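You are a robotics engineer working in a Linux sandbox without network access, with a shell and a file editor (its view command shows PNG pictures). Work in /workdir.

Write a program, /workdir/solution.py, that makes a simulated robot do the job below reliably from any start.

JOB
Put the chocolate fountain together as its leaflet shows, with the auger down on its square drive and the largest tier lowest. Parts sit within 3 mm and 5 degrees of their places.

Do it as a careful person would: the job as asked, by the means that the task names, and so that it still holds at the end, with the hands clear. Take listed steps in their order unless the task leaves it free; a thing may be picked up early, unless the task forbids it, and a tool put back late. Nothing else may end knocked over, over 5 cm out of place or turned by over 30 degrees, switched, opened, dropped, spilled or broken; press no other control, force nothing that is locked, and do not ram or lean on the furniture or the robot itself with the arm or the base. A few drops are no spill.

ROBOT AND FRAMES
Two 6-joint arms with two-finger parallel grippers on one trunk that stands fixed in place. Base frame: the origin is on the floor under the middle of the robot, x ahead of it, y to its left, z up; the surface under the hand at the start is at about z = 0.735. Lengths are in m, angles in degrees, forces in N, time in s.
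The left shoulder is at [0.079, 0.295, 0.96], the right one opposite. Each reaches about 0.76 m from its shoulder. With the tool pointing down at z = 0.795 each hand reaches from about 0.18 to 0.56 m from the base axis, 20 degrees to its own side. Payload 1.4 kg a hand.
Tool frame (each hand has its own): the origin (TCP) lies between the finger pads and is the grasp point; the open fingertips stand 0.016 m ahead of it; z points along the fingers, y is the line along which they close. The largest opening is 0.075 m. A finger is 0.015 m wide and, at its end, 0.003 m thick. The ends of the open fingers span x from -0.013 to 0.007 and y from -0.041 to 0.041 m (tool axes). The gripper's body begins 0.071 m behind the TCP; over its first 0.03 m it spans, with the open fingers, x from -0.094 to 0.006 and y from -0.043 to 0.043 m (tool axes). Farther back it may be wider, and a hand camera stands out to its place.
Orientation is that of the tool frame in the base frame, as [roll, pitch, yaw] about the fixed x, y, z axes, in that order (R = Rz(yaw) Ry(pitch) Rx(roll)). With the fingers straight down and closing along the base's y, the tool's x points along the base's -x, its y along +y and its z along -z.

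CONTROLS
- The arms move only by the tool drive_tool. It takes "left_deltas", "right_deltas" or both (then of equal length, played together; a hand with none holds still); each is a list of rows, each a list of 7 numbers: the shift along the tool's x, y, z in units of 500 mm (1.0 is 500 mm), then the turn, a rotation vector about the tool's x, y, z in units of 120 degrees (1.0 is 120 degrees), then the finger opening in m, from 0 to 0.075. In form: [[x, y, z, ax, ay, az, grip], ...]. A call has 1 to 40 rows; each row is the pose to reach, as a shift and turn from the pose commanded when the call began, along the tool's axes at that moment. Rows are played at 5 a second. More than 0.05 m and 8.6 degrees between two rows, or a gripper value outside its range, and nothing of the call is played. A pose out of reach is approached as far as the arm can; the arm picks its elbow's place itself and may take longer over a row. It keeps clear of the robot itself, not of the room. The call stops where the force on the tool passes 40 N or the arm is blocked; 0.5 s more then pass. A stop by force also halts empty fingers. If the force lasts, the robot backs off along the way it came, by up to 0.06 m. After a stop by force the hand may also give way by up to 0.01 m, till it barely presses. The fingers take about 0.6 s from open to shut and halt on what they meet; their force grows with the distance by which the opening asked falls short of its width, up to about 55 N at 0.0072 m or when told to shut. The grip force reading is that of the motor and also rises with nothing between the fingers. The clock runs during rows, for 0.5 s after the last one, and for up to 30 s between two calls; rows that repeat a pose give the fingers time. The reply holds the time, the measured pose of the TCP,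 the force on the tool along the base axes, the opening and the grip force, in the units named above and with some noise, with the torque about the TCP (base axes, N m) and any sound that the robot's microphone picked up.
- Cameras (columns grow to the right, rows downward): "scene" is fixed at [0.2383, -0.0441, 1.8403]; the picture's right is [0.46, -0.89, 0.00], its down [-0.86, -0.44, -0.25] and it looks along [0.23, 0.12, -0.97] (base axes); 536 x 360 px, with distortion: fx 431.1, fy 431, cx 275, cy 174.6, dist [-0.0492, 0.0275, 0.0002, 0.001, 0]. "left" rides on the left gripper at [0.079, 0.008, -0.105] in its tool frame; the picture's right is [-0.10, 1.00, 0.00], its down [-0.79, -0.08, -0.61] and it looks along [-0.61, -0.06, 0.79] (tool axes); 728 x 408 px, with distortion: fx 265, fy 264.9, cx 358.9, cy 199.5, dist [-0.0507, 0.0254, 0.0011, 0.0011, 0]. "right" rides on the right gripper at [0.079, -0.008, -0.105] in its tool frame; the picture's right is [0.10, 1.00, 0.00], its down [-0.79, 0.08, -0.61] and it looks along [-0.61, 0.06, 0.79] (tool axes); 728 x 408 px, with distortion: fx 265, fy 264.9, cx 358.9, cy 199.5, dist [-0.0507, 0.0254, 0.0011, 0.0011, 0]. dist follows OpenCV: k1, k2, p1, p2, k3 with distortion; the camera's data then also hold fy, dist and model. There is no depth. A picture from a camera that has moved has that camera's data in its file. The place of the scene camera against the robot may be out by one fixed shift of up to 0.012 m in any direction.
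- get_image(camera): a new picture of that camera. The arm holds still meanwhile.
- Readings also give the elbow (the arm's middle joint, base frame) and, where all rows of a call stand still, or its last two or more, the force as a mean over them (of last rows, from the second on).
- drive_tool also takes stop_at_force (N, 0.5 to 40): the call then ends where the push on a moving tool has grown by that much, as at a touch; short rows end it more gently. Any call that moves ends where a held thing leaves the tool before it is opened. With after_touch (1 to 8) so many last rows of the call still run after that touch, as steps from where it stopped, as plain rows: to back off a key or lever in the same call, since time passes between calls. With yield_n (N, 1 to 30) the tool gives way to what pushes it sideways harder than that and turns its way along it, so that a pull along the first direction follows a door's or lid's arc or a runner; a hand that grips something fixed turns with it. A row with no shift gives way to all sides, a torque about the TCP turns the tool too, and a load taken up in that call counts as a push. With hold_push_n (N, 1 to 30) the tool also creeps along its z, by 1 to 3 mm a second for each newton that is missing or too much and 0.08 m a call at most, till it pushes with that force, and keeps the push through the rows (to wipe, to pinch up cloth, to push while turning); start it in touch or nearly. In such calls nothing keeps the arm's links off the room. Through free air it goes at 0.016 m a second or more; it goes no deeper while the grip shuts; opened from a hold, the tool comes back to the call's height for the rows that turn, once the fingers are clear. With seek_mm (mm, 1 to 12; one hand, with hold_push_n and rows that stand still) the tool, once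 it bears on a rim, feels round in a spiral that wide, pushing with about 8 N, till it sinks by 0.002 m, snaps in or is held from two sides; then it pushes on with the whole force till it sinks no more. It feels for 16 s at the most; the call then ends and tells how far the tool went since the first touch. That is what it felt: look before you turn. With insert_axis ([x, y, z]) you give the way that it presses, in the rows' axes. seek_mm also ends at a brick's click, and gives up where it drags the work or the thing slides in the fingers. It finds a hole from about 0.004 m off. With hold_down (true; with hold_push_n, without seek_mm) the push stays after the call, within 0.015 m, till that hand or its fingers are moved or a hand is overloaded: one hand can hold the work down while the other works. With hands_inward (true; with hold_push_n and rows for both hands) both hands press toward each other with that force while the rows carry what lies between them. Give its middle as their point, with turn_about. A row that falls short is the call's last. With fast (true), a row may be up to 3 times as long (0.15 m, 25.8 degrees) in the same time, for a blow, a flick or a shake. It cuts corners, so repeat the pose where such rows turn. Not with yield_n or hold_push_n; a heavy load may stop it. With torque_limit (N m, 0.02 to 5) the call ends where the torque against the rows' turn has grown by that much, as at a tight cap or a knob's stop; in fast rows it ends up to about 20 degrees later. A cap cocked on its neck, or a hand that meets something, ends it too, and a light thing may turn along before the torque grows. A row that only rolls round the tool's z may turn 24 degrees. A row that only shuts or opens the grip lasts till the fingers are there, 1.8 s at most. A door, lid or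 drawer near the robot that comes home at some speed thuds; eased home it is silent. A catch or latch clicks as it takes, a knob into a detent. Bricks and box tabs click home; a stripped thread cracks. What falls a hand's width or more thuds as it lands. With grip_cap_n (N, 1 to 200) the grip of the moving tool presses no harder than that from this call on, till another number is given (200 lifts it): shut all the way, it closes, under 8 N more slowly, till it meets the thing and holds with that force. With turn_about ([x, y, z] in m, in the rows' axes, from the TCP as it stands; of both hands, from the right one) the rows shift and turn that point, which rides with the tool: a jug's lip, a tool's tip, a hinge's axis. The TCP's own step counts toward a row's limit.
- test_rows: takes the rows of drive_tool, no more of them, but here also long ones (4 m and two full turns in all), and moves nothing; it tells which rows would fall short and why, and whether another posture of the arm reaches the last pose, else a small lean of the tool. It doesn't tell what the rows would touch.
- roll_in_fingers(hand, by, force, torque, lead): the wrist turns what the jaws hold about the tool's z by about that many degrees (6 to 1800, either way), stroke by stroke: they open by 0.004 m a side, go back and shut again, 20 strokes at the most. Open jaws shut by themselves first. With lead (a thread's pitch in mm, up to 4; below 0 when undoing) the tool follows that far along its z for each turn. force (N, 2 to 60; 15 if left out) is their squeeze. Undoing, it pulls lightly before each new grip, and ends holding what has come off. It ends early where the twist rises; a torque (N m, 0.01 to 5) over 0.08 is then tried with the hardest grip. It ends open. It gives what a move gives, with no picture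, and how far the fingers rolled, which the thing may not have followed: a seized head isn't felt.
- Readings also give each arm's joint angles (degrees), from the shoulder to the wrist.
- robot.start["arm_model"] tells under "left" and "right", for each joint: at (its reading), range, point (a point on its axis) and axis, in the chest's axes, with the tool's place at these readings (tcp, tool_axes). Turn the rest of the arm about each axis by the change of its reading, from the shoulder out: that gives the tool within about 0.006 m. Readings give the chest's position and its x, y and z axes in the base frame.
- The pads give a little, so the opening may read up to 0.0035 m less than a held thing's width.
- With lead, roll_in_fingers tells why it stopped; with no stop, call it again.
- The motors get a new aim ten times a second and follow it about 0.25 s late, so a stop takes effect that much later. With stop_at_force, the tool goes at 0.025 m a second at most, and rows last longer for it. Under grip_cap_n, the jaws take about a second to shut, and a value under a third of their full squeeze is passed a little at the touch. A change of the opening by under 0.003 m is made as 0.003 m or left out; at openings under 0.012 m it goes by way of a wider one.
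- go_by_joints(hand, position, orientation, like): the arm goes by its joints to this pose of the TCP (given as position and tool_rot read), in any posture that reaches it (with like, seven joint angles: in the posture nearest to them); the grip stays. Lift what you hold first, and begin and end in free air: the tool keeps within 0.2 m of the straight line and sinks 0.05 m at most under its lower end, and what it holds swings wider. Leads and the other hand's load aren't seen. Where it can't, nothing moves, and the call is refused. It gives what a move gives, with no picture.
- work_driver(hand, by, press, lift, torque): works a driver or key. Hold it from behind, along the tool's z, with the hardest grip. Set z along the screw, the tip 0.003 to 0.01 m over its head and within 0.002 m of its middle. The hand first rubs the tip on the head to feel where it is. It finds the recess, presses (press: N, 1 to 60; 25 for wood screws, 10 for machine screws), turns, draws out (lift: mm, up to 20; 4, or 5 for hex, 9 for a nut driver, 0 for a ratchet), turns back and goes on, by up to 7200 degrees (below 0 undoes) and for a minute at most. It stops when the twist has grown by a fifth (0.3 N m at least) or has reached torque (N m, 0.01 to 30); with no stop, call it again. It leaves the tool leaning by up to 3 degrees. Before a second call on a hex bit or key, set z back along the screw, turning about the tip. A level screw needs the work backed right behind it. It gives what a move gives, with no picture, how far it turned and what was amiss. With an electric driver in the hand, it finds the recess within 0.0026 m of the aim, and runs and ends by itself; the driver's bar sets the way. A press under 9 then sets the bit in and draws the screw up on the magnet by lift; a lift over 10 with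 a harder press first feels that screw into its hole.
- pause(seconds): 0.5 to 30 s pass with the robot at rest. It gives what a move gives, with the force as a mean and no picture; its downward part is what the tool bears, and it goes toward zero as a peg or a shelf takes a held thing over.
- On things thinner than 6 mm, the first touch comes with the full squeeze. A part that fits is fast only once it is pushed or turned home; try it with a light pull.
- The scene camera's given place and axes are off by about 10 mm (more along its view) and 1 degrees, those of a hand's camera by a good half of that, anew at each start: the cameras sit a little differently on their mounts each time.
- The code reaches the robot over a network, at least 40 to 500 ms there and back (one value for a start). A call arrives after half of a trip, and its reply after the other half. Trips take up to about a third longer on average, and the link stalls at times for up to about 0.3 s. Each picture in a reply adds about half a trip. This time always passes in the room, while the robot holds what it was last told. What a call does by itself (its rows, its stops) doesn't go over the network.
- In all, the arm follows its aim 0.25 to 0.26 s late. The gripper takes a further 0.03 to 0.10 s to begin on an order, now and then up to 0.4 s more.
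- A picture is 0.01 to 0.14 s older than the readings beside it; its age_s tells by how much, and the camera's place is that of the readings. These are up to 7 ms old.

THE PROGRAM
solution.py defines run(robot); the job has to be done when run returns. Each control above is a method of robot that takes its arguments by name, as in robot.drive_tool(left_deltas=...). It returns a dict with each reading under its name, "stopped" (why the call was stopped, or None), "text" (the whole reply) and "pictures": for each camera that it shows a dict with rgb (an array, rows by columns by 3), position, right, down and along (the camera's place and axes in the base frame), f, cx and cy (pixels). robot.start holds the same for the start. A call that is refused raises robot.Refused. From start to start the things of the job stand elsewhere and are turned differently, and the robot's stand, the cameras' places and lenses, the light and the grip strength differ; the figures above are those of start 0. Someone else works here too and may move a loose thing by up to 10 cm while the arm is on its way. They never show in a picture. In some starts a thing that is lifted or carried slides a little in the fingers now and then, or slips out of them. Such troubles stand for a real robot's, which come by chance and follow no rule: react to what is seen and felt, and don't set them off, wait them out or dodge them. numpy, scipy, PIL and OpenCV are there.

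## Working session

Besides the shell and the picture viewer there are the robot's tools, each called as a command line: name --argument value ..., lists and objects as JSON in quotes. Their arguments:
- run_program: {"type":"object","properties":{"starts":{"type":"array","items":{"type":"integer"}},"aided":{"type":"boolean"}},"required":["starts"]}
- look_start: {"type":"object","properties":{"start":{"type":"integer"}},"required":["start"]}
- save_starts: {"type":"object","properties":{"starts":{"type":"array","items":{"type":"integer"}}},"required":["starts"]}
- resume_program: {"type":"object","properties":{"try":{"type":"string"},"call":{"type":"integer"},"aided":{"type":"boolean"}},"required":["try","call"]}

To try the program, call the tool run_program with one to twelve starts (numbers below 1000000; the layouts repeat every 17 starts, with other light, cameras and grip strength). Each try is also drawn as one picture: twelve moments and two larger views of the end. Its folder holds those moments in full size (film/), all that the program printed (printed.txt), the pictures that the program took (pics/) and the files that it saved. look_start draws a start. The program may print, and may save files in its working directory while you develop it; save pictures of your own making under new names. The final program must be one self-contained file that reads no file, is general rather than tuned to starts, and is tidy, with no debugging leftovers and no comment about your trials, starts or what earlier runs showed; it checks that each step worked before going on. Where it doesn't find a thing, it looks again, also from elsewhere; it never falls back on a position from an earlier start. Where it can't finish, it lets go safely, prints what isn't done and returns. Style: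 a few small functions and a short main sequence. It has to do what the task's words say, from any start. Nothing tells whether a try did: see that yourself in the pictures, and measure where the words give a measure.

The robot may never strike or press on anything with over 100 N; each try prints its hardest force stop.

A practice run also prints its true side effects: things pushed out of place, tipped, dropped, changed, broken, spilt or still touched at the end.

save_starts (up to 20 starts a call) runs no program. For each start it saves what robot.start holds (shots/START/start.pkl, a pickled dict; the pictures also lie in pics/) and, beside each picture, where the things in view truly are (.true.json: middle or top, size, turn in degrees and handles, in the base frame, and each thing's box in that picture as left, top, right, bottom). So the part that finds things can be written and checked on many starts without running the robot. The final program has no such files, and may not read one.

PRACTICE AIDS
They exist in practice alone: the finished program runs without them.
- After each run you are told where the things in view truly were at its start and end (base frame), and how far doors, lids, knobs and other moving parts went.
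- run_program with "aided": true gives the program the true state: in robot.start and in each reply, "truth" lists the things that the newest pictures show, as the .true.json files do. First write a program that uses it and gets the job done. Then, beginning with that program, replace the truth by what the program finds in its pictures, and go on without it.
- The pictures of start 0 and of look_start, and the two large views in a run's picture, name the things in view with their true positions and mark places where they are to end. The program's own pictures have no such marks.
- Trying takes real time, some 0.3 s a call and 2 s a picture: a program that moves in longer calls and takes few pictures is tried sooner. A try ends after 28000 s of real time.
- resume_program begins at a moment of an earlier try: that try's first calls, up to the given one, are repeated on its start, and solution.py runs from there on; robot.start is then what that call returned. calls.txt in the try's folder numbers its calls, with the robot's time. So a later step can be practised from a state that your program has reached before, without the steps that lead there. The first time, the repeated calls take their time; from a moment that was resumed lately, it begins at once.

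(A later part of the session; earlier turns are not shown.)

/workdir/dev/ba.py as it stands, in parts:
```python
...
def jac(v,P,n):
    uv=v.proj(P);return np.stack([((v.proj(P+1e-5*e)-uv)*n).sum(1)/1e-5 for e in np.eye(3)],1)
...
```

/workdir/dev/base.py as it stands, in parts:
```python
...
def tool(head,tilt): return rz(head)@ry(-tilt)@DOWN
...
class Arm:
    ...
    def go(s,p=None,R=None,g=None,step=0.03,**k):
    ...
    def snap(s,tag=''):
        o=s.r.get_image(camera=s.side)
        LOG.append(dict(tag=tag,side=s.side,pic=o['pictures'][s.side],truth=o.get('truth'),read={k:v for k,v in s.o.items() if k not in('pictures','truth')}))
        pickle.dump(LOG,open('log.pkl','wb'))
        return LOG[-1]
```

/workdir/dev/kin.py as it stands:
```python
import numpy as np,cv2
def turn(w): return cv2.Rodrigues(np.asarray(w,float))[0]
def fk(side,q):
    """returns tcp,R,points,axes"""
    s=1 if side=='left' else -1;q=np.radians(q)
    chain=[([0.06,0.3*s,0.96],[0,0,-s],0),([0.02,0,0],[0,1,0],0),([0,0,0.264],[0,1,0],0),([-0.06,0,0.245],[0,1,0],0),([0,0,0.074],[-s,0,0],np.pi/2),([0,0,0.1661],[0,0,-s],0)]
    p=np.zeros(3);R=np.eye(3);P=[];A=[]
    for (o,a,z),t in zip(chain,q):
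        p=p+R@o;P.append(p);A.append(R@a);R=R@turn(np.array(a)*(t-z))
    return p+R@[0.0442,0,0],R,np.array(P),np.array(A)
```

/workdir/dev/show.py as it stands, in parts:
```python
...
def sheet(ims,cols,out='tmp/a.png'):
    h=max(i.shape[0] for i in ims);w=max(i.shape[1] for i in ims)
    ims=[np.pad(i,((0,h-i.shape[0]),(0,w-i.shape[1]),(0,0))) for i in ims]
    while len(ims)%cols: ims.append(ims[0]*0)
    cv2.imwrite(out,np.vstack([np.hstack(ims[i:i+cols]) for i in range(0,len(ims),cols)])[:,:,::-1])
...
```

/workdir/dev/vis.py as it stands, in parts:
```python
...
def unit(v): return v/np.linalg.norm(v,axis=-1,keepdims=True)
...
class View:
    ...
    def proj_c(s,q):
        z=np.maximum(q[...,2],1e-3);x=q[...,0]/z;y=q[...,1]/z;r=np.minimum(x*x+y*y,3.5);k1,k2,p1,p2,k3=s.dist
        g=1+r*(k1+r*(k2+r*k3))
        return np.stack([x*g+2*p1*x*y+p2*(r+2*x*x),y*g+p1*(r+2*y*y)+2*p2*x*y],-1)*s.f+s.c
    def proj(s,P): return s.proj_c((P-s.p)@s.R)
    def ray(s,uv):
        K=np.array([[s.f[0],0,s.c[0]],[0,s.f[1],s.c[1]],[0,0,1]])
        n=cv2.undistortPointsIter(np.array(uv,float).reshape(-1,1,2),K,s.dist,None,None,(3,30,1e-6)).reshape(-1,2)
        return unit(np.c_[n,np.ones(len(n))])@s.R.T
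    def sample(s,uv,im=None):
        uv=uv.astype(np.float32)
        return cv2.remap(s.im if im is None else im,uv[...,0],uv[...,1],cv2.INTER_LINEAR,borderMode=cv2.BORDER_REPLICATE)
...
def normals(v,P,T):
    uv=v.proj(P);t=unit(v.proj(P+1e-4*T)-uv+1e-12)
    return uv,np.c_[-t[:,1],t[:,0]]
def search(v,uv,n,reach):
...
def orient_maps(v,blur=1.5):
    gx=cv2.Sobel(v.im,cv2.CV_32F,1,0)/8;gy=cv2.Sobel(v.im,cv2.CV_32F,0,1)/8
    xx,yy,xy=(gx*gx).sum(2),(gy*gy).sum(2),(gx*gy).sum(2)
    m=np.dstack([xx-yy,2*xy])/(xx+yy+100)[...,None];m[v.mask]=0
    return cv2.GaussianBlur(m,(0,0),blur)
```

run_program --starts '[2]'

```text
start 2: the program ran to its end; ended at 214 s after 103 calls; force stops 0; side effects: cf board is still touched; picture: runs/007_start2/film.png
truly, at the start (base frame, m): fountain base middle [0.386, 0.03, 0.787], turned -90.0 degrees; tower tube middle [0.222, 0.17, 0.777], turned 77.0 degrees; basin middle [0.387, 0.305, 0.763], turned -90.0 degrees; tower tube middle [0.193, 0.051, 0.777], turned -19.0 degrees; auger middle [0.416, 0.155, 0.833], turned -90.0 degrees; medium tier middle [0.289, -0.156, 0.763], turned -91.0 degrees; large tier middle [0.399, -0.308, 0.763], turned -18.0 degrees; tower tube middle [0.34, 0.146, 0.777], turned 142.0 degrees; crown middle [0.39, -0.163, 0.759], turned -15.0 degrees; small tier middle [0.259, -0.27, 0.763], turned -90.0 degrees; fountain board middle [0.326, 0.03, 0.753], turned -90.0 degrees; fountain leaflet middle [0.622, 0.017, 0.868], turned -85.0 degrees
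truly, at the end (base frame, m): fountain base middle [0.386, 0.03, 0.787], turned -90.0 degrees; tower tube middle [0.222, 0.17, 0.777], turned 77.0 degrees; basin middle [0.387, 0.305, 0.763], turned -90.0 degrees; tower tube middle [0.193, 0.051, 0.777], turned -19.0 degrees; auger middle [0.416, 0.155, 0.833], turned -90.0 degrees; medium tier middle [0.289, -0.156, 0.763], turned -91.0 degrees; large tier middle [0.399, -0.308, 0.763], turned -18.0 degrees; tower tube middle [0.34, 0.146, 0.777], turned 142.0 degrees; crown middle [0.39, -0.163, 0.759], turned -15.0 degrees; small tier middle [0.259, -0.27, 0.763], turned -90.0 degrees; fountain leaflet middle [0.622, 0.017, 0.868], turned -85.0 degrees; fountain board middle [0.326, 0.03, 0.753], turned -90.0 degrees
1, 0.02, 0.31] 0.0 39.2
go right [ 0.47 -0.12  0.76] err [ 2.8  1.  11.7] [ 0.3 -0.5 -0.2] None [23.0, 37.2, 0.0, 108.7, 3.6, 86.4, -5.9] [-1.3, -0.25, 4.69] 0.0 39.4
  tau [ 0.12 -1.74 -0.72 -0.06 -0.05  0.02] [-0.03 -1.53 -0.5   1.42  0.02  0.18] [-220.55   65.26   82.43   -2.27 -138.7     6.89]
go right [ 0.47 -0.12  0.75] err [ 5.2  2.  21.1] [ 0.6 -1.1 -0.1] None [22.9, 37.5, 0.0, 108.8, 2.6, 86.4, -5.9] [-3.61, -1.25, 8.91] 0.0 39.4
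  tau [ 0.12 -3.03 -0.8   0.21 -0.06  0.04] [-0.08 -2.85 -0.61  2.17 -0.13  0.1 ] [-84.74  60.87  75.17   5.56  28.81  23.75]
go right [ 0.47 -0.12  0.74] err [ 9.2  4.1 30.3] [ 1.1 -2.1 -0.2] None [23.0, 37.8, 0.0, 108.8, 1.2, 86.4, -5.9] [-5.75, -3.0, 15.09] 0.0 39.2
  tau [-0.21 -5.2  -1.41  0.27  0.02  0.01] [-0.04 -4.05 -0.69  2.34 -0.12  0.2 ] [297.43  73.59 116.58   6.65 -11.23   3.47]
go right [ 0.47 -0.12  0.73] err [14.2  6.2 39.9] [ 1.6 -3.3 -0.2] None [22.9, 38.3, 0.0, 108.8, -0.6, 86.4, -5.9] [-7.93, -3.85, 19.23] 0.0 39.7
  tau [-0.17 -6.65 -1.68  0.33 -0.01  0.02] [-0.04 -5.26 -0.74  2.29 -0.11  0.21] [250.    72.39 130.31   8.26   7.66   6.81]
go right [ 0.47 -0.12  0.72] err [25.9 11.5 38.8] [ 2.6 -5.4 -0.2] None [23.0, 41.1, 0.0, 108.1, -5.1, 86.4, -5.8] [-6.43, -3.47, 17.92] 0.0 40.0
  tau [-0.28 -6.58 -2.02 -0.15  0.    0.01] [ 0.   -4.03 -1.51 -0.5  -0.08  0.32] [-336942.44      93.53      76.7       17.        -0.96       1.75]
go right [ 0.47 -0.12  0.71] err [25.6 11.1 47.8] [ 2.6 -5.4 -0.2] None [23.0, 41.3, 0.0, 108.1, -5.2, 86.4, -5.8] [-8.39, -4.34, 20.99] 0.0 39.5
  tau [-0.33 -7.52 -2.    0.01  0.01  0.05] [-0.03 -5.65 -1.23  0.85 -0.1   0.29] [540.59  76.23  92.76   0.78  -3.19  10.51]
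go right [ 0.47 -0.12  0.73] err [25.9 11.2 29.9] [ 2.6 -5.4 -0.2] None [22.9, 41.0, 0.0, 108.0, -4.9, 86.4, -5.8] [-1.64, -0.41, 10.12] 0.0 39.2
  tau [ 0.16 -4.19 -2.1  -0.6  -0.11 -0.01] [-0.04 -2.55 -1.53 -1.96 -0.1   0.29] [-247.68   94.33   78.67   17.72   65.24   -1.1 ]
go right [ 0.47 -0.12  0.75] err [25.4 10.3 12.6] [ 2.4 -5.4 -0.3] None [22.9, 40.4, 0.0, 108.2, -4.4, 86.5, -5.9] [5.04, 1.67, -1.09] 0.0 39.8
  tau [-0.24 -0.57 -1.81 -1.07  0.09 -0.03] [-0.08  0.16 -1.27 -4.83 -0.01  0.25] [ 170.79 -203.06   81.98   12.68 -375.06   -7.01]
go right [ 0.47 -0.12  0.77] err [10.9  3.3  3.1] [ 0.7 -2.1 -0.4] None [22.9, 37.7, 0.0, 108.1, 2.2, 86.8, -5.9] [1.92, 0.4, 0.08] 0.0 40.0
  tau [-0.21 -0.41 -0.8  -0.46  0.1  -0.01] [-0.07  0.42 -0.7  -1.96  0.29  0.17] [187.03 -56.35  65.19  13.39  19.64  -3.72]
```

```bash
cd /workdir; head -20 runs/007_start2/printed.txt | tail -18
```

```text
    [ 0.46 -0.08  0.47 -0.44  0.7   0.42] [-0.46  0.08 -0.47  0.44 -0.7  -0.42]
    [ 0.25 -0.06 -0.07  0.2   0.42  0.09] [-0.7   0.14 -0.4   0.23 -1.12 -0.51]
    [-0.33 -0.02 -0.12 -0.02 -0.57 -0.2 ] [-0.37  0.16 -0.27  0.25 -0.55 -0.31]
    [-0.21 -0.03 -0.16  0.02 -0.38 -0.12] [-0.15  0.19 -0.12  0.23 -0.17 -0.19]
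    [-0.1   0.11 -0.17  0.48 -0.34 -0.1 ] [-0.06  0.08  0.05 -0.25  0.17 -0.09]
plain [1.79 1.13 1.25 1.07 1.12] [3.09 2.37 1.9  1.53 2.  ]
    [ 0.14  0.01  0.13 -0.14  0.03  0.02] [-0.1  -0.   -0.09  0.1  -0.02 -0.02]
    [ 0.09 -0.02  0.2   0.01  0.18  0.05] [-0.16  0.01 -0.23  0.09 -0.15 -0.05]
    [-0.14  0.03 -0.14 -0.09 -0.07 -0.2 ] [-0.07 -0.01 -0.13  0.15 -0.1   0.09]
    [-0.01  0.04  0.06  0.11 -0.12  0.05] [-0.06 -0.04 -0.17  0.08 -0.02  0.06]
    [ 0.11 -0.01 -0.03  0.03  0.21  0.01] [-0.14 -0.03 -0.15  0.05 -0.16  0.05]
d1 [1.15 0.96 1.28 1.01 0.92] [1.97 1.64 1.74 1.84 2.07]
    [ 0.07 -0.09  0.17 -0.21  0.3   0.18] [-0.05  0.06 -0.12  0.15 -0.21 -0.13]
    [ 0.11  0.03 -0.19  0.37 -0.11 -0.2 ] [-0.12  0.04  0.01 -0.11 -0.13  0.02]
    [-0.04 -0.04  0.07 -0.14 -0.03 -0.02] [-0.1   0.07 -0.04 -0.02 -0.11  0.03]
    [-0.07  0.06  0.08  0.06 -0.06  0.  ] [-0.05  0.02 -0.1  -0.06 -0.06  0.03]
    [-0.08 -0.   -0.04  0.15 -0.11 -0.19] [ 0.01  0.02 -0.07 -0.16  0.01  0.16]
d2 [0.88 0.95 0.8  0.94 0.61] [1.56 1.59 1.77 1.64 0.96]
```

```bash
cd /workdir; export OMP_NUM_THREADS=1 OPENBLAS_NUM_THREADS=1; cat > tmp/f.py <<'E'
import sys;sys.path.insert(0,'dev')
from ba import *;from kin import fk
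from scipy.optimize import least_squares
for s in range(17):
    d=pickle.load(open(f'shots/{s}/start.pkl','rb'))
    for side in('left','right'):
        m=d['arm_model'][side];R=np.array(m['tool_axes']).T;v=View(d['pictures'][side])
        if s%4==0:print(s,side,R.T@(v.p-m['tcp']-[0,0,.96])*1000,Rot.from_matrix(R.T@v.R).as_rotvec(degrees=True),v.f,v.c,v.dist[:2],np.array(m['point'][0])*1000)
D=pickle.load(open('tmp/poses.pkl','rb'));L=pickle.load(open('runs/004_start2/log.pkl','rb'));ims=[];MM={}
for side,ii in(('right',14),('left',19)):
    DD=[d for d in D if d['side']==side];W=[np.linalg.cholesky(np.linalg.inv(np.linalg.inv(d['H']+1e-3*np.eye(6))*4+np.diag([1,1,4,.1,.1,.1]))).T*1000 for d in DD]
    Q=[np.delete(d['read'][side+'_joint angles'],2) for d in DD]
    def cam(x,d,q):
        p,R,P,A=fk(side,q);tau=np.cross(A,(P[4]+P[5])/2-P)@[0,0,-9];p2,R2,_,_=fk(side,q+x[:6]+np.r_[0,x[18:22],0]*tau);B=turn(np.radians(x[12:15]));R2=B@R2;p2=B@(p2-P[0])+P[0]+x[15:18]/1000
        return p2+R2@(R.T@(d['p0']-p)+x[9:12]/1000),R2@turn(np.radians(x[6:9]))@R.T@d['R0'],p2,R2
    def res(x):
        o=[]
        for d,q,w in zip(DD,Q,W):
            p,R,_,_=cam(x,d,q);o.append(w@np.r_[Rot.from_matrix(d['R']@R.T).as_rotvec(),d['p']-p])
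        return np.r_[np.ravel(o),x/np.r_[1,1,1,4,4,4,.5,.5,.5,6,6,6,1,1,1,15,15,15,.2,.2,1,1]]
    x=least_squares(res,np.zeros(22),loss='soft_l1').x;print(side,x)
    e=L[ii];v=View(e['pic']);q=np.delete(e['read'][side+'_joint angles'],2);pc,Rc,p,R=cam(x,dict(p0=v.p0,R0=v.R0),q);v.p=R.T@(pc-p);v.R=R.T@Rc;MM[side]=(v.p,v.R)
    k=6;im=cv2.resize((255*(v.rgb/255.)**.6).astype(np.uint8),None,fx=k,fy=k,interpolation=cv2.INTER_CUBIC)
    for sg in(-1,1):
        for pts,col in(([(0.007,.0375,-.03),(0.007,.0375,.016),(-.013,.0375,.016),(-.013,.0375,0)],(0,255,0)),([(0,.0375,-.03),(0,.0375,0),(0,.041,0)],(255,0,255))):
            cv2.polylines(im,[np.round((v.proj(np.array(pts)*[1,sg,1])+.5)*k-.5).astype(np.int32)],False,col,1)
    ims.append(im[::-1,::-1][150*k:275*k,230*k:520*k])
pickle.dump(MM,open('tmp/mount.pkl','wb'));sheet(ims,1)
E
python3 tmp/f.py
```

```text
0 left [  78.38    7.91 -104.92] [-28.39 -31.43  91.65] [265.  264.9] [358.9 199.5] [-0.05  0.03] [ 60.  300.  -40.9]
0 right [  79.32   -8.15 -104.48] [-30.51 -27.77  80.98] [265.  264.9] [358.9 199.5] [-0.05  0.03] [  60.  -300.   -40.9]
4 left [  78.69    7.87 -104.71] [-28.43 -31.36  91.76] [265.  264.9] [358.9 199.5] [-0.05  0.03] [ 60.  300.  -40.9]
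4 right [  79.28   -8.04 -104.53] [-30.57 -27.74  81.06] [265.  264.9] [358.9 199.5] [-0.05  0.03] [  60.  -300.   -40.9]
8 left [  78.21    7.79 -104.93] [-28.39 -31.33  91.85] [265.  264.9] [358.9 199.5] [-0.05  0.03] [ 60.  300.  -40.9]
8 right [  79.4    -8.   -104.44] [-30.52 -27.68  81.17] [265.  264.9] [358.9 199.5] [-0.05  0.03] [  60.  -300.   -40.9]
12 left [  78.53    7.63 -104.93] [-28.47 -31.33  91.76] [265.  264.9] [358.9 199.5] [-0.05  0.03] [ 60.  300.  -40.9]
12 right [  79.22   -8.14 -104.56] [-30.61 -27.68  81.1 ] [265.  264.9] [358.9 199.5] [-0.05  0.03] [  60.  -300.   -40.9]
16 left [  78.42    7.73 -104.86] [-28.35 -31.41  91.77] [265.  264.9] [358.9 199.5] [-0.05  0.03] [ 60.  300.  -40.9]
16 right [  79.25   -8.15 -104.55] [-30.48 -27.76  81.11] [265.  264.9] [358.9 199.5] [-0.05  0.03] [  60.  -300.   -40.9]
right [-0.05 -0.16  0.28  3.62 -1.94  3.94 -0.27 -0.89  0.02 -0.32  1.72 -9.7  -0.33 -0.84 -0.05 15.77 -6.35 -4.64  0.15  0.01  0.3   0.48]
left [-0.45 -0.06  0.29  2.53 -2.23 -4.55  0.04  0.24  0.01  0.77  1.45 -1.12  0.02 -0.93  0.45 10.49 -0.3  -3.26  0.18 -0.01  0.4   0.99]
```

View /workdir/tmp/a.png

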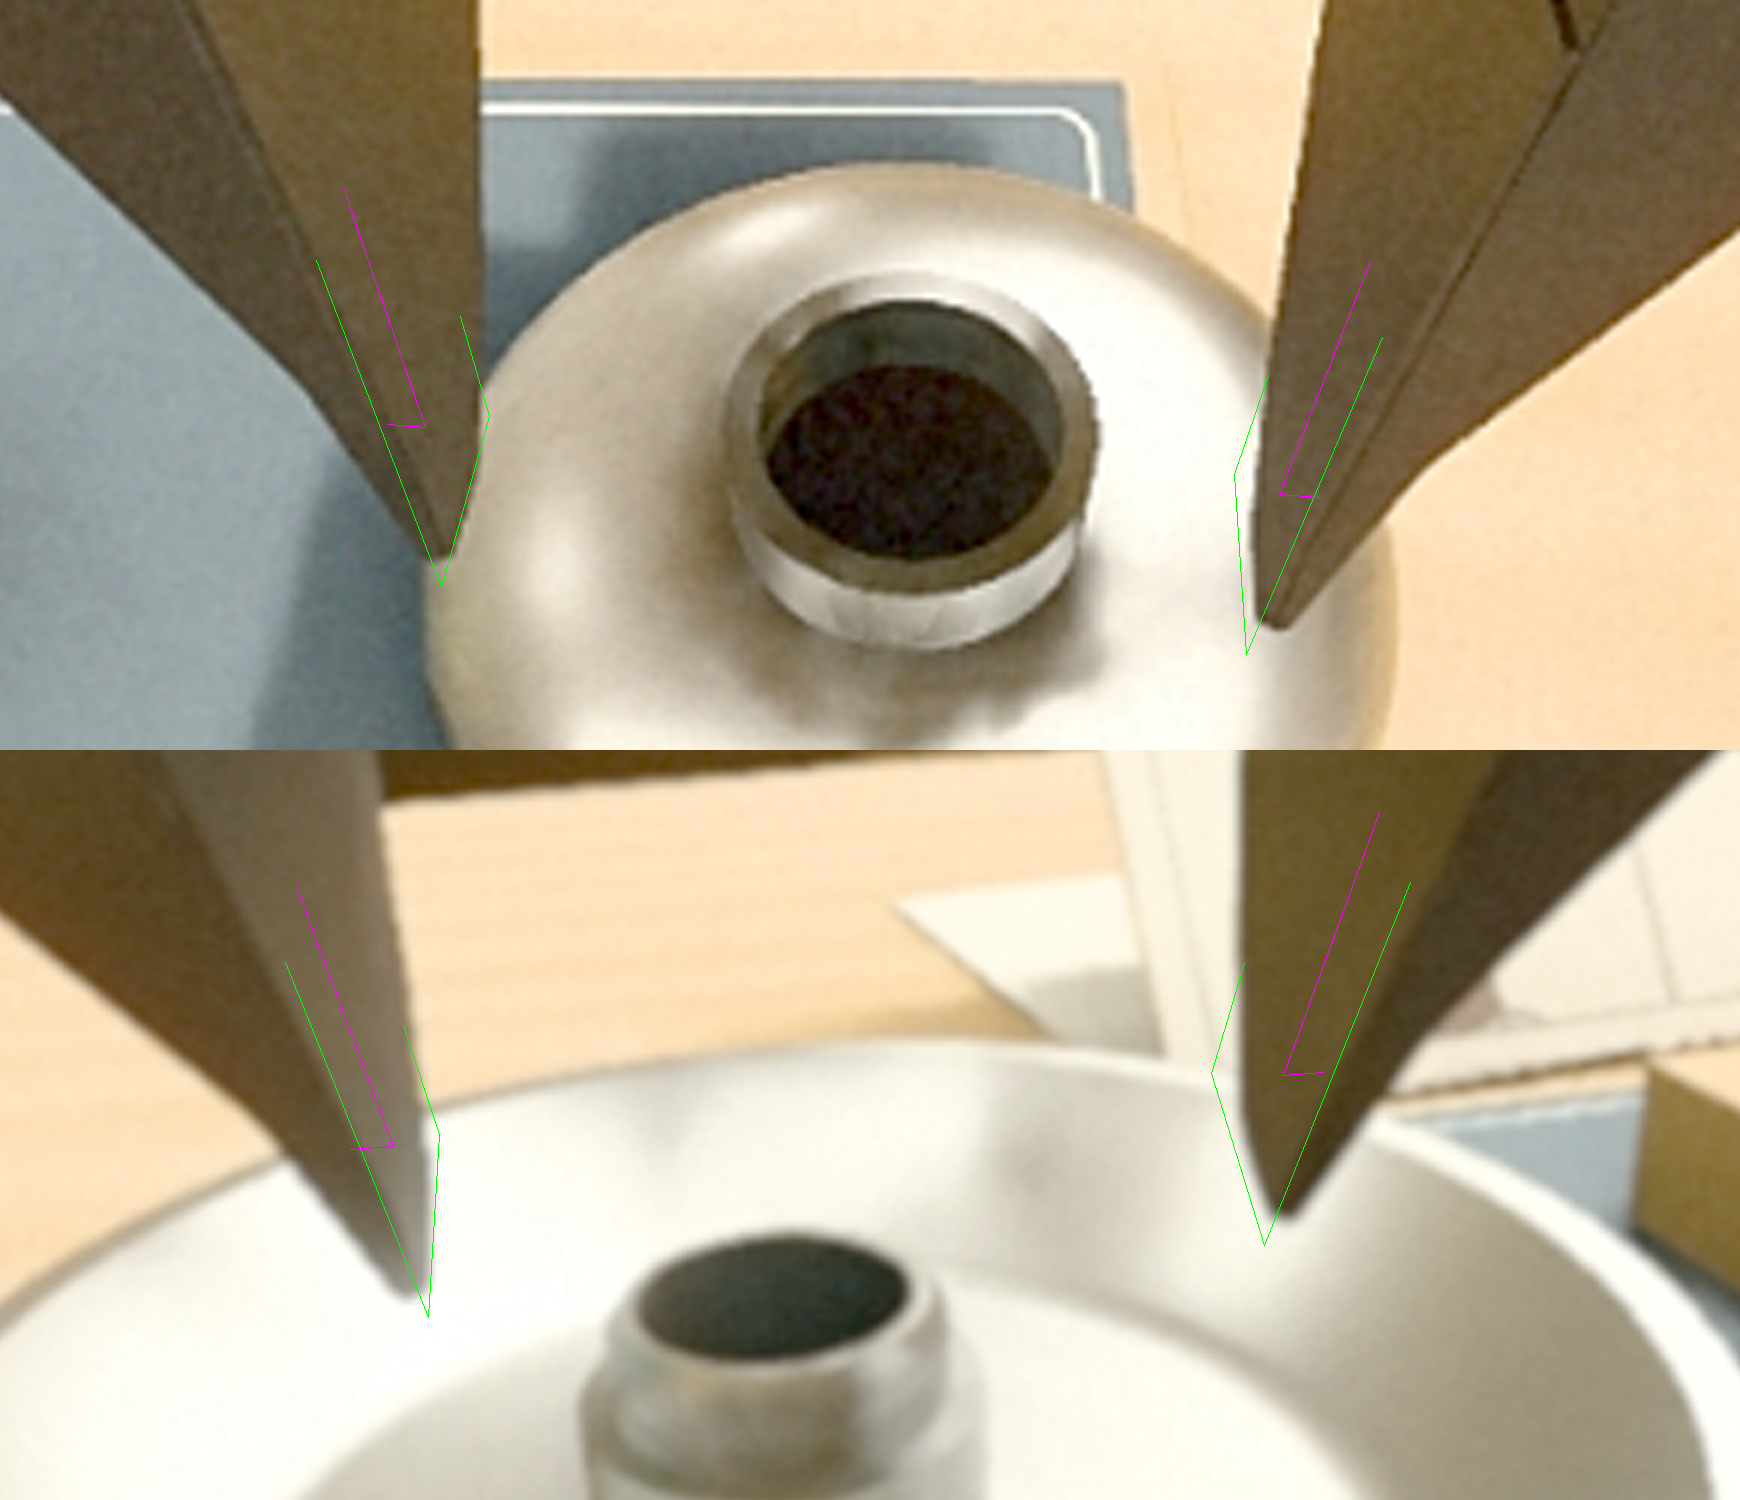

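```bash
cd /workdir; export OMP_NUM_THREADS=1 OPENBLAS_NUM_THREADS=1; cat > tmp/g.py <<'E'
import sys;sys.path.insert(0,'dev')
from ba import *
MM=pickle.load(open('tmp/mount.pkl','rb'));L=pickle.load(open('runs/004_start2/log.pkl','rb'))
def bp(side,ii,pts,ax,val):
    v=View(L[ii]['pic']);v.p,v.R=MM[side];pts=np.array(pts,float);d=v.ray(np.array([727,407])-pts)
    if ax==1: val=val*np.sign(v.p[1]+d[0,1]*.13)
    print(side,((v.p+d*((val-v.p[ax])/d[:,ax])[:,None])*1000).round(1).tolist())
z=lambda pts,o=0:[(230+x/6-.5,150+(y-o)/6-.5) for x,y in pts]
bp('right',14,z([(448,555),(482,430),(480,0)]),1,.0378)
bp('right',14,z([(1258,620),(1253,510),(1327,0)]),1,.0378)
bp('left',19,z([(420,1295),(430,1160),(378,750)],750),1,.0378)
bp('left',19,z([(1275,1218),(1243,1110),(1243,750)],750),1,.0378)
bp('right',14,z([(428,558),(300,388),(0,97)])+[(211,150),(195,125),(247,55)],0,.005)
bp('right',14,z([(1285,628),(1425,468),(1740,232)])+[(545,175),(577,125)],0,.005)
bp('left',19,z([(398,1297),(265,1135),(0,910)],750)+[(205,160),(151,88)],0,.005)
bp('left',19,z([(1297,1217),(1418,1058),(1735,755)],750)+[(565,92)],0,.005)
E
python3 tmp/g.py
```

```text
right [[3.4, 37.8, 16.1], [-11.1, 37.8, 15.7], [-35.9, 37.8, -18.9]]
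right [[5.5, -37.8, 12.1], [-5.4, -37.8, 10.8], [-30.9, -37.8, -28.7]]
left [[6.0, 37.8, 13.8], [-8.8, 37.8, 14.2], [-31.9, 37.8, -15.0]]
left [[6.4, -37.8, 12.4], [-5.3, -37.8, 11.8], [-25.8, -37.8, -13.9]]
right [[5.0, 38.9, 14.2], [5.0, 44.3, -11.5], [5.0, 57.0, -42.3], [5.0, 61.2, -50.0], [5.0, 61.8, -61.1], [5.0, 33.8, -84.9]]
right [[5.0, -40.7, 14.1], [5.0, -45.8, -12.4], [5.0, -57.8, -40.6], [5.0, -63.7, -48.2], [5.0, -62.6, -68.9]]
left [[5.0, 40.1, 15.5], [5.0, 44.8, -9.3], [5.0, 54.3, -34.6], [5.0, 59.4, -43.2], [5.0, 61.3, -69.6]]
left [[5.0, -40.8, 14.8], [5.0, -45.4, -7.6], [5.0, -58.1, -37.9], [5.0, -62.8, -62.0]]
```

```bash
cd /workdir; export OMP_NUM_THREADS=1 OPENBLAS_NUM_THREADS=1; cat > tmp/g.py <<'E'
import sys;sys.path.insert(0,'dev')
from ba import *
MM=pickle.load(open('tmp/mount.pkl','rb'));L=pickle.load(open('runs/004_start2/log.pkl','rb'))
O=np.array([(-32,.6,-19),(-8,.6,13),(5,.8,15),(5,2.6,14.6),(5,7.5,-10),(5,19.5,-39)])/1000;O0=O.copy()
cnt=[14,5,2,10,12];seg=np.repeat(range(5),cnt);u=np.concatenate([(np.arange(c)+.5)/c for c in cnt]);seg=np.r_[seg,seg];u=np.r_[u,u];S=np.ones((len(u),3));S[len(u)//2:,1]=-1
V=[]
for s in range(17):
    d=pickle.load(open(f'shots/{s}/start.pkl','rb'))
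    for side in('left','right'):
        m=d['arm_model'][side];R=np.array(m['tool_axes']).T;v=View(d['pictures'][side]);v.p=R.T@(v.p-m['tcp']-[0,0,.96]);v.R=R.T@v.R;v.p0=v.p.copy();v.R0=v.R.copy();v.sd=np.array([.008]*3+[.005]*3);v.side=side;V.append(v)
for side in('left','right'):print(np.mean([v.p for v in V if v.side==side],0)*1000,Rot.from_matrix([v.R for v in V if v.side==side]).mean().as_rotvec().round(4).tolist())
for i in(11,14,15,17,18):
    v=View(L[i]['pic']);v.p,v.R=MM[L[i]['side']];v.p0=v.p.copy();v.R0=v.R.copy();v.sd=np.array([.002]*3+[.0004]*3);V.append(v)
def pts(): return (O[seg]+u[:,None]*(O[seg+1]-O[seg])+[0,.0375,0])*S,unit(O[seg+1]-O[seg])*S
P,T=pts();rng=np.random.default_rng(0)
for v in V:
    M=orient_maps(v,2);uv,n=normals(v,P,T);o=np.c_[n[:,0]**2-n[:,1]**2,2*n[:,0]*n[:,1]];X=rng.normal(size=(4000,6))*v.sd
    for it in range(8):
        sc=(v.sample(v.proj_c((P[None]-(v.p+X[:,3:])[:,None])@(Rot.from_rotvec(X[:,:3]).as_matrix()@v.R)),M)*o).sum((1,2))/len(P)-.003*((X/v.sd)**2).sum(1)
        b=X[np.argsort(-sc)[:30]];X=np.vstack([b,np.repeat(b,30,0)+rng.normal(size=(900,6))*v.sd*0.35*0.75**it])
    v.R=turn(b[0,:3])@v.R;v.p=v.p+b[0,3:]
N=18+6*len(V)
for reach in(4,4,3,3,2,2,2,2):
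    P,T=pts();H=np.zeros((N,N));b=np.zeros(N);H[:18,:18]=np.eye(18)/.001**2;b[:18]=(O0-O).ravel()/.001**2;q=[]
    for i,v in enumerate(V):
        uv,n=normals(v,P,T);off,w=search(v,uv,n,reach);G=jac(v,P,n);J=np.zeros((len(P),N));k=slice(18+6*i,24+6*i);J[:,k]=-np.c_[np.cross(P-v.p,G),G]
        for j in range(len(P)): J[j,3*seg[j]:3*seg[j]+3]=G[j]*S[j]*(1-u[j]);J[j,3*seg[j]+3:3*seg[j]+6]=G[j]*S[j]*u[j]
        q.append(np.mean(w*(abs(off)<.7)));w=w/(1+(off/(reach*.3))**2);H+=J.T@(J*w[:,None]);b+=J.T@(w*off);H[k,k]+=np.diag(v.sd**-2);b[k]+=np.r_[Rot.from_matrix(v.R0@v.R.T).as_rotvec(),v.p0-v.p]/v.sd**2
    x=np.linalg.solve(H,b);O+=x[:18].reshape(6,3)
    for i,v in enumerate(V): d=x[18+6*i:][:6];v.R=turn(d[:3])@v.R;v.p=v.p+d[3:]
print((O*1000).round(1).tolist(),np.array(q));E=np.array([np.r_[Rot.from_matrix(v.R@v.R0.T).as_rotvec(degrees=True),(v.p-v.p0)*1000] for v in V[:34]]);print(E.mean(0),E.std(0),abs(E).max(0))
import json
out=[]
for s in range(17):
    d=pickle.load(open(f'shots/{s}/start.pkl','rb'));line=''
    for c in('left','right'):
        im=cv2.GaussianBlur(d['pictures'][c]['rgb'],(0,0),1).astype(float);m=(im[...,2]>im[...,0]*1.02)&(im[...,1]>50);line+=f' mat {np.median(im[m],0)}'
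        m=(im[...,0]>im[...,2]*1.3)&(im[...,0]>190);line+=f' wood {np.median(im[m],0)} |'
        out.append(cv2.resize(d['pictures'][c]['rgb'][::-1,::-1],None,fx=.42,fy=.42,interpolation=cv2.INTER_AREA))
    print(s,line)
sheet(out,6)
E
python3 tmp/g.py
```

```text
[  78.49    7.81 -104.83] [-0.4965, -0.5473, 1.6018]
[  79.31   -8.06 -104.48] [-0.5336, -0.4836, 1.4155]
[[-33.3, 0.8, -17.9], [-7.1, -0.0, 13.9], [4.8, 0.1, 14.9], [5.5, 2.6, 14.6], [5.2, 7.5, -11.8], [5.4, 18.7, -39.3]] [0.93 0.97 0.92 0.96 0.94 0.97 0.95 0.98 0.98 0.99 0.96 0.99 0.95 0.99 1.   0.95 0.96 0.98 0.99 1.   0.89 0.94 0.98 1.   0.98 0.94 0.98 0.97 1.   0.99 0.97 0.93 0.91 1.   0.98 0.95 0.91 0.97 0.91]
[-0.07 -0.06  0.03 -0.83 -0.25  0.16] [0.31 0.22 0.22 4.33 3.09 5.9 ] [ 0.72  0.52  0.64  9.    8.53 17.7 ]
0  mat [116. 122. 123.] wood [236. 180. 123.] | mat [114. 125. 127.] wood [243. 194. 137.] |
1  mat [123. 129. 127.] wood [253. 191. 134.] | mat [ 97. 106. 109.] wood [222. 175. 127.] |
2  mat [112. 129. 131.] wood [254. 208. 146.] | mat [104. 119. 121.] wood [241. 193. 135.] |
3  mat [103. 111. 109.] wood [229. 176. 115.] | mat [ 97. 110. 112.] wood [242. 188. 125.] |
4  mat [110. 125. 135.] wood [253. 204. 145.] | mat [100. 118. 129.] wood [241. 195. 138.] |
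5  mat [ 86. 101. 107.] wood [217. 176. 114.] | mat [ 85. 101. 105.] wood [235. 186. 117.] |
6  mat [104. 113. 116.] wood [216. 171. 125.] | mat [118. 127. 130.] wood [239. 185. 129.] |
7  mat [ 92. 113. 130.] wood [231. 197. 143.] | mat [ 87. 108. 128.] wood [226. 197. 147.] |
8  mat [118. 135. 151.] wood [255. 208. 149.] | mat [128. 144. 158.] wood [254. 218. 164.] |
9  mat [ 94. 113. 131.] wood [239. 196. 140.] | mat [ 92. 110. 126.] wood [242. 194. 140.] |
10  mat [ 93. 111. 124.] wood [229. 188. 130.] | mat [102. 119. 130.] wood [233. 192. 134.] |
11  mat [ 89. 102. 106.] wood [221. 177. 114.] | mat [104. 116. 116.] wood [247. 191. 121.] |
12  mat [ 93. 102. 108.] wood [217. 165. 109.] | mat [ 91. 105. 113.] wood [234. 182. 123.] |
13  mat [122. 133. 141.] wood [255. 207. 151.] | mat [100. 110. 117.] wood [247. 192. 138.] |
14  mat [ 98. 113. 121.] wood [219. 180. 136.] | mat [127. 143. 151.] wood [254. 215. 153.] |
15  mat [ 90. 100. 107.] wood [213. 166. 116.] | mat [ 97. 106. 116.] wood [237. 182. 124.] |
16  mat [ 97. 110. 123.] wood [238. 200. 140.] | mat [ 88. 103. 109.] wood [252. 196. 125.] |
```

View /workdir/tmp/a.png

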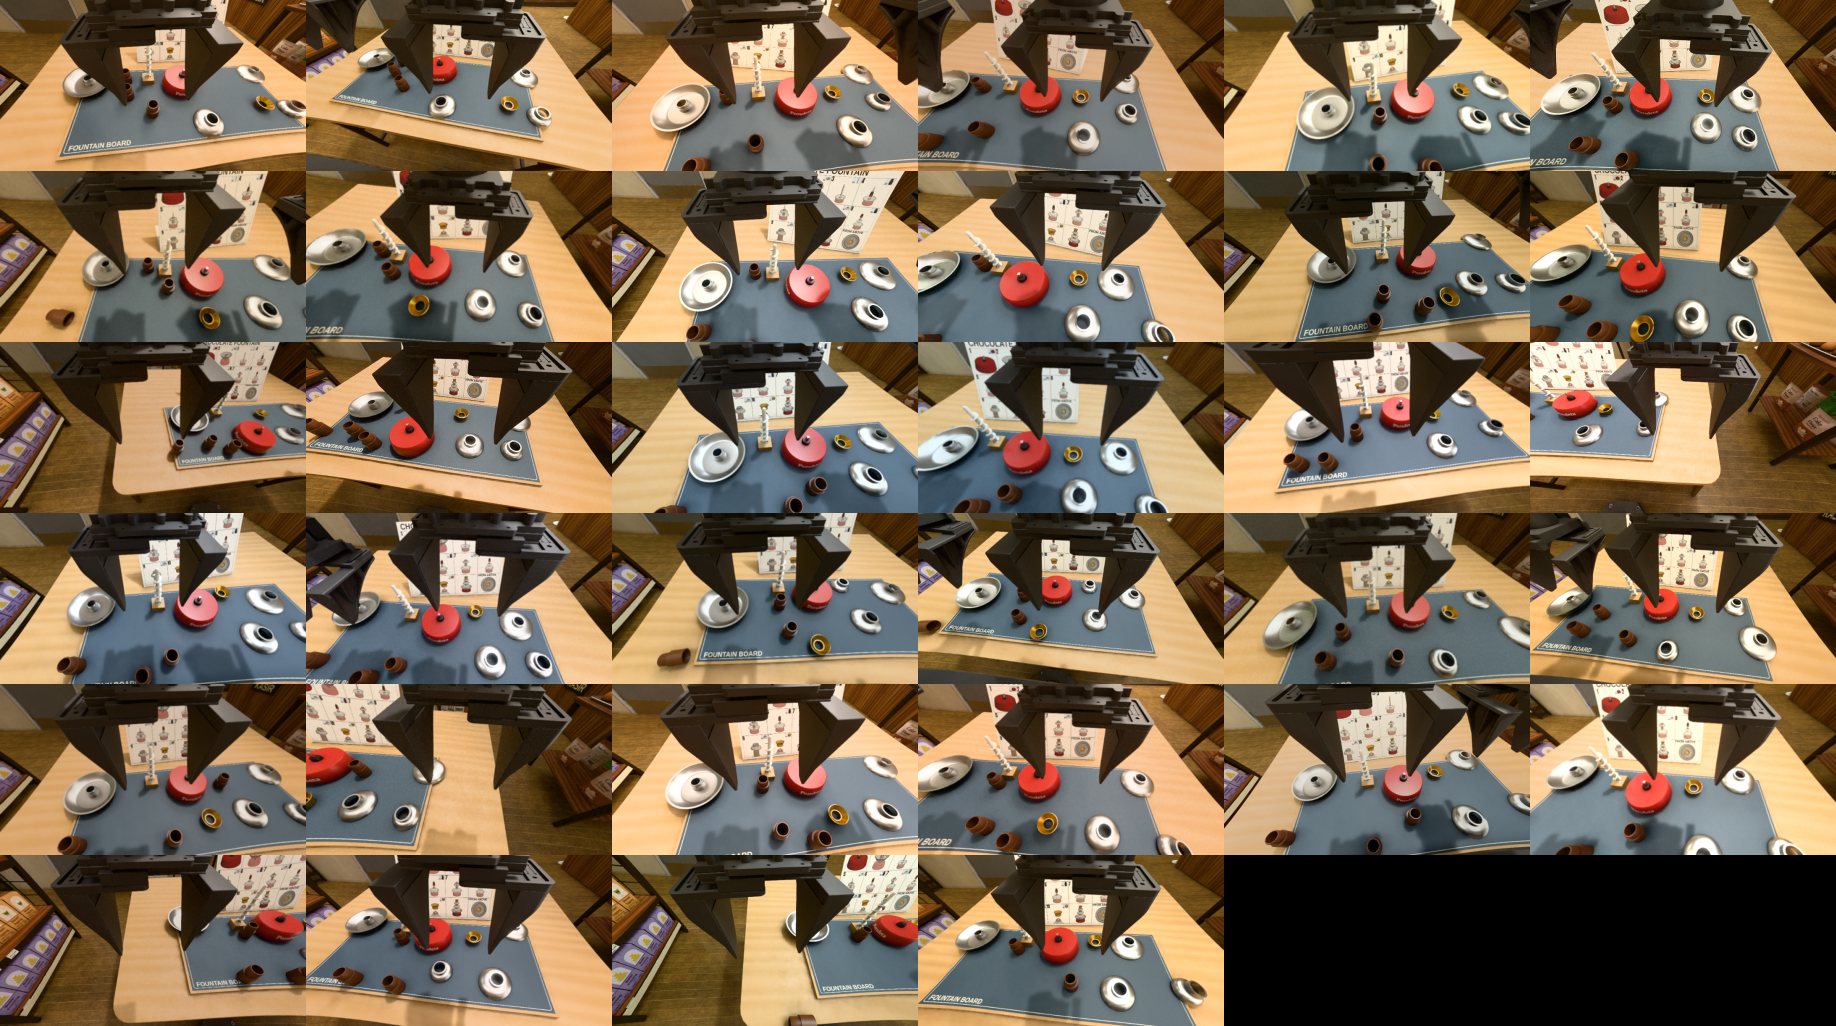

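```bash
cd /workdir; cat > dev/e5.py <<'E'
import builtins
def run(robot):
    L=Arm(robot,'left');R=Arm(robot,'right');pr=print;builtins.print=lambda *a:pr(*a) if a[0]!='go' else None
    L.go([0.3,0.3,1.0],tool(0,0));R.go([0.3,-0.3,1.0],tool(0,0))
    for A,s in((L,1),(R,-1)):
        for x,y,z,h,t in((0.27,0.22,1.02,0,0),(0.40,0.12,0.99,-50,20),(0.44,0.30,0.98,0,20),(0.36,0.25,1.0,60,0),(0.33,0.42,1.0,-75,0)):
            A.go([x,s*y,z],tool(s*h,t));A.snap('survey')
    builtins.print=pr
E
cat dev/base.py dev/kin.py dev/e5.py > solution.py
```

```text
(no output)
```

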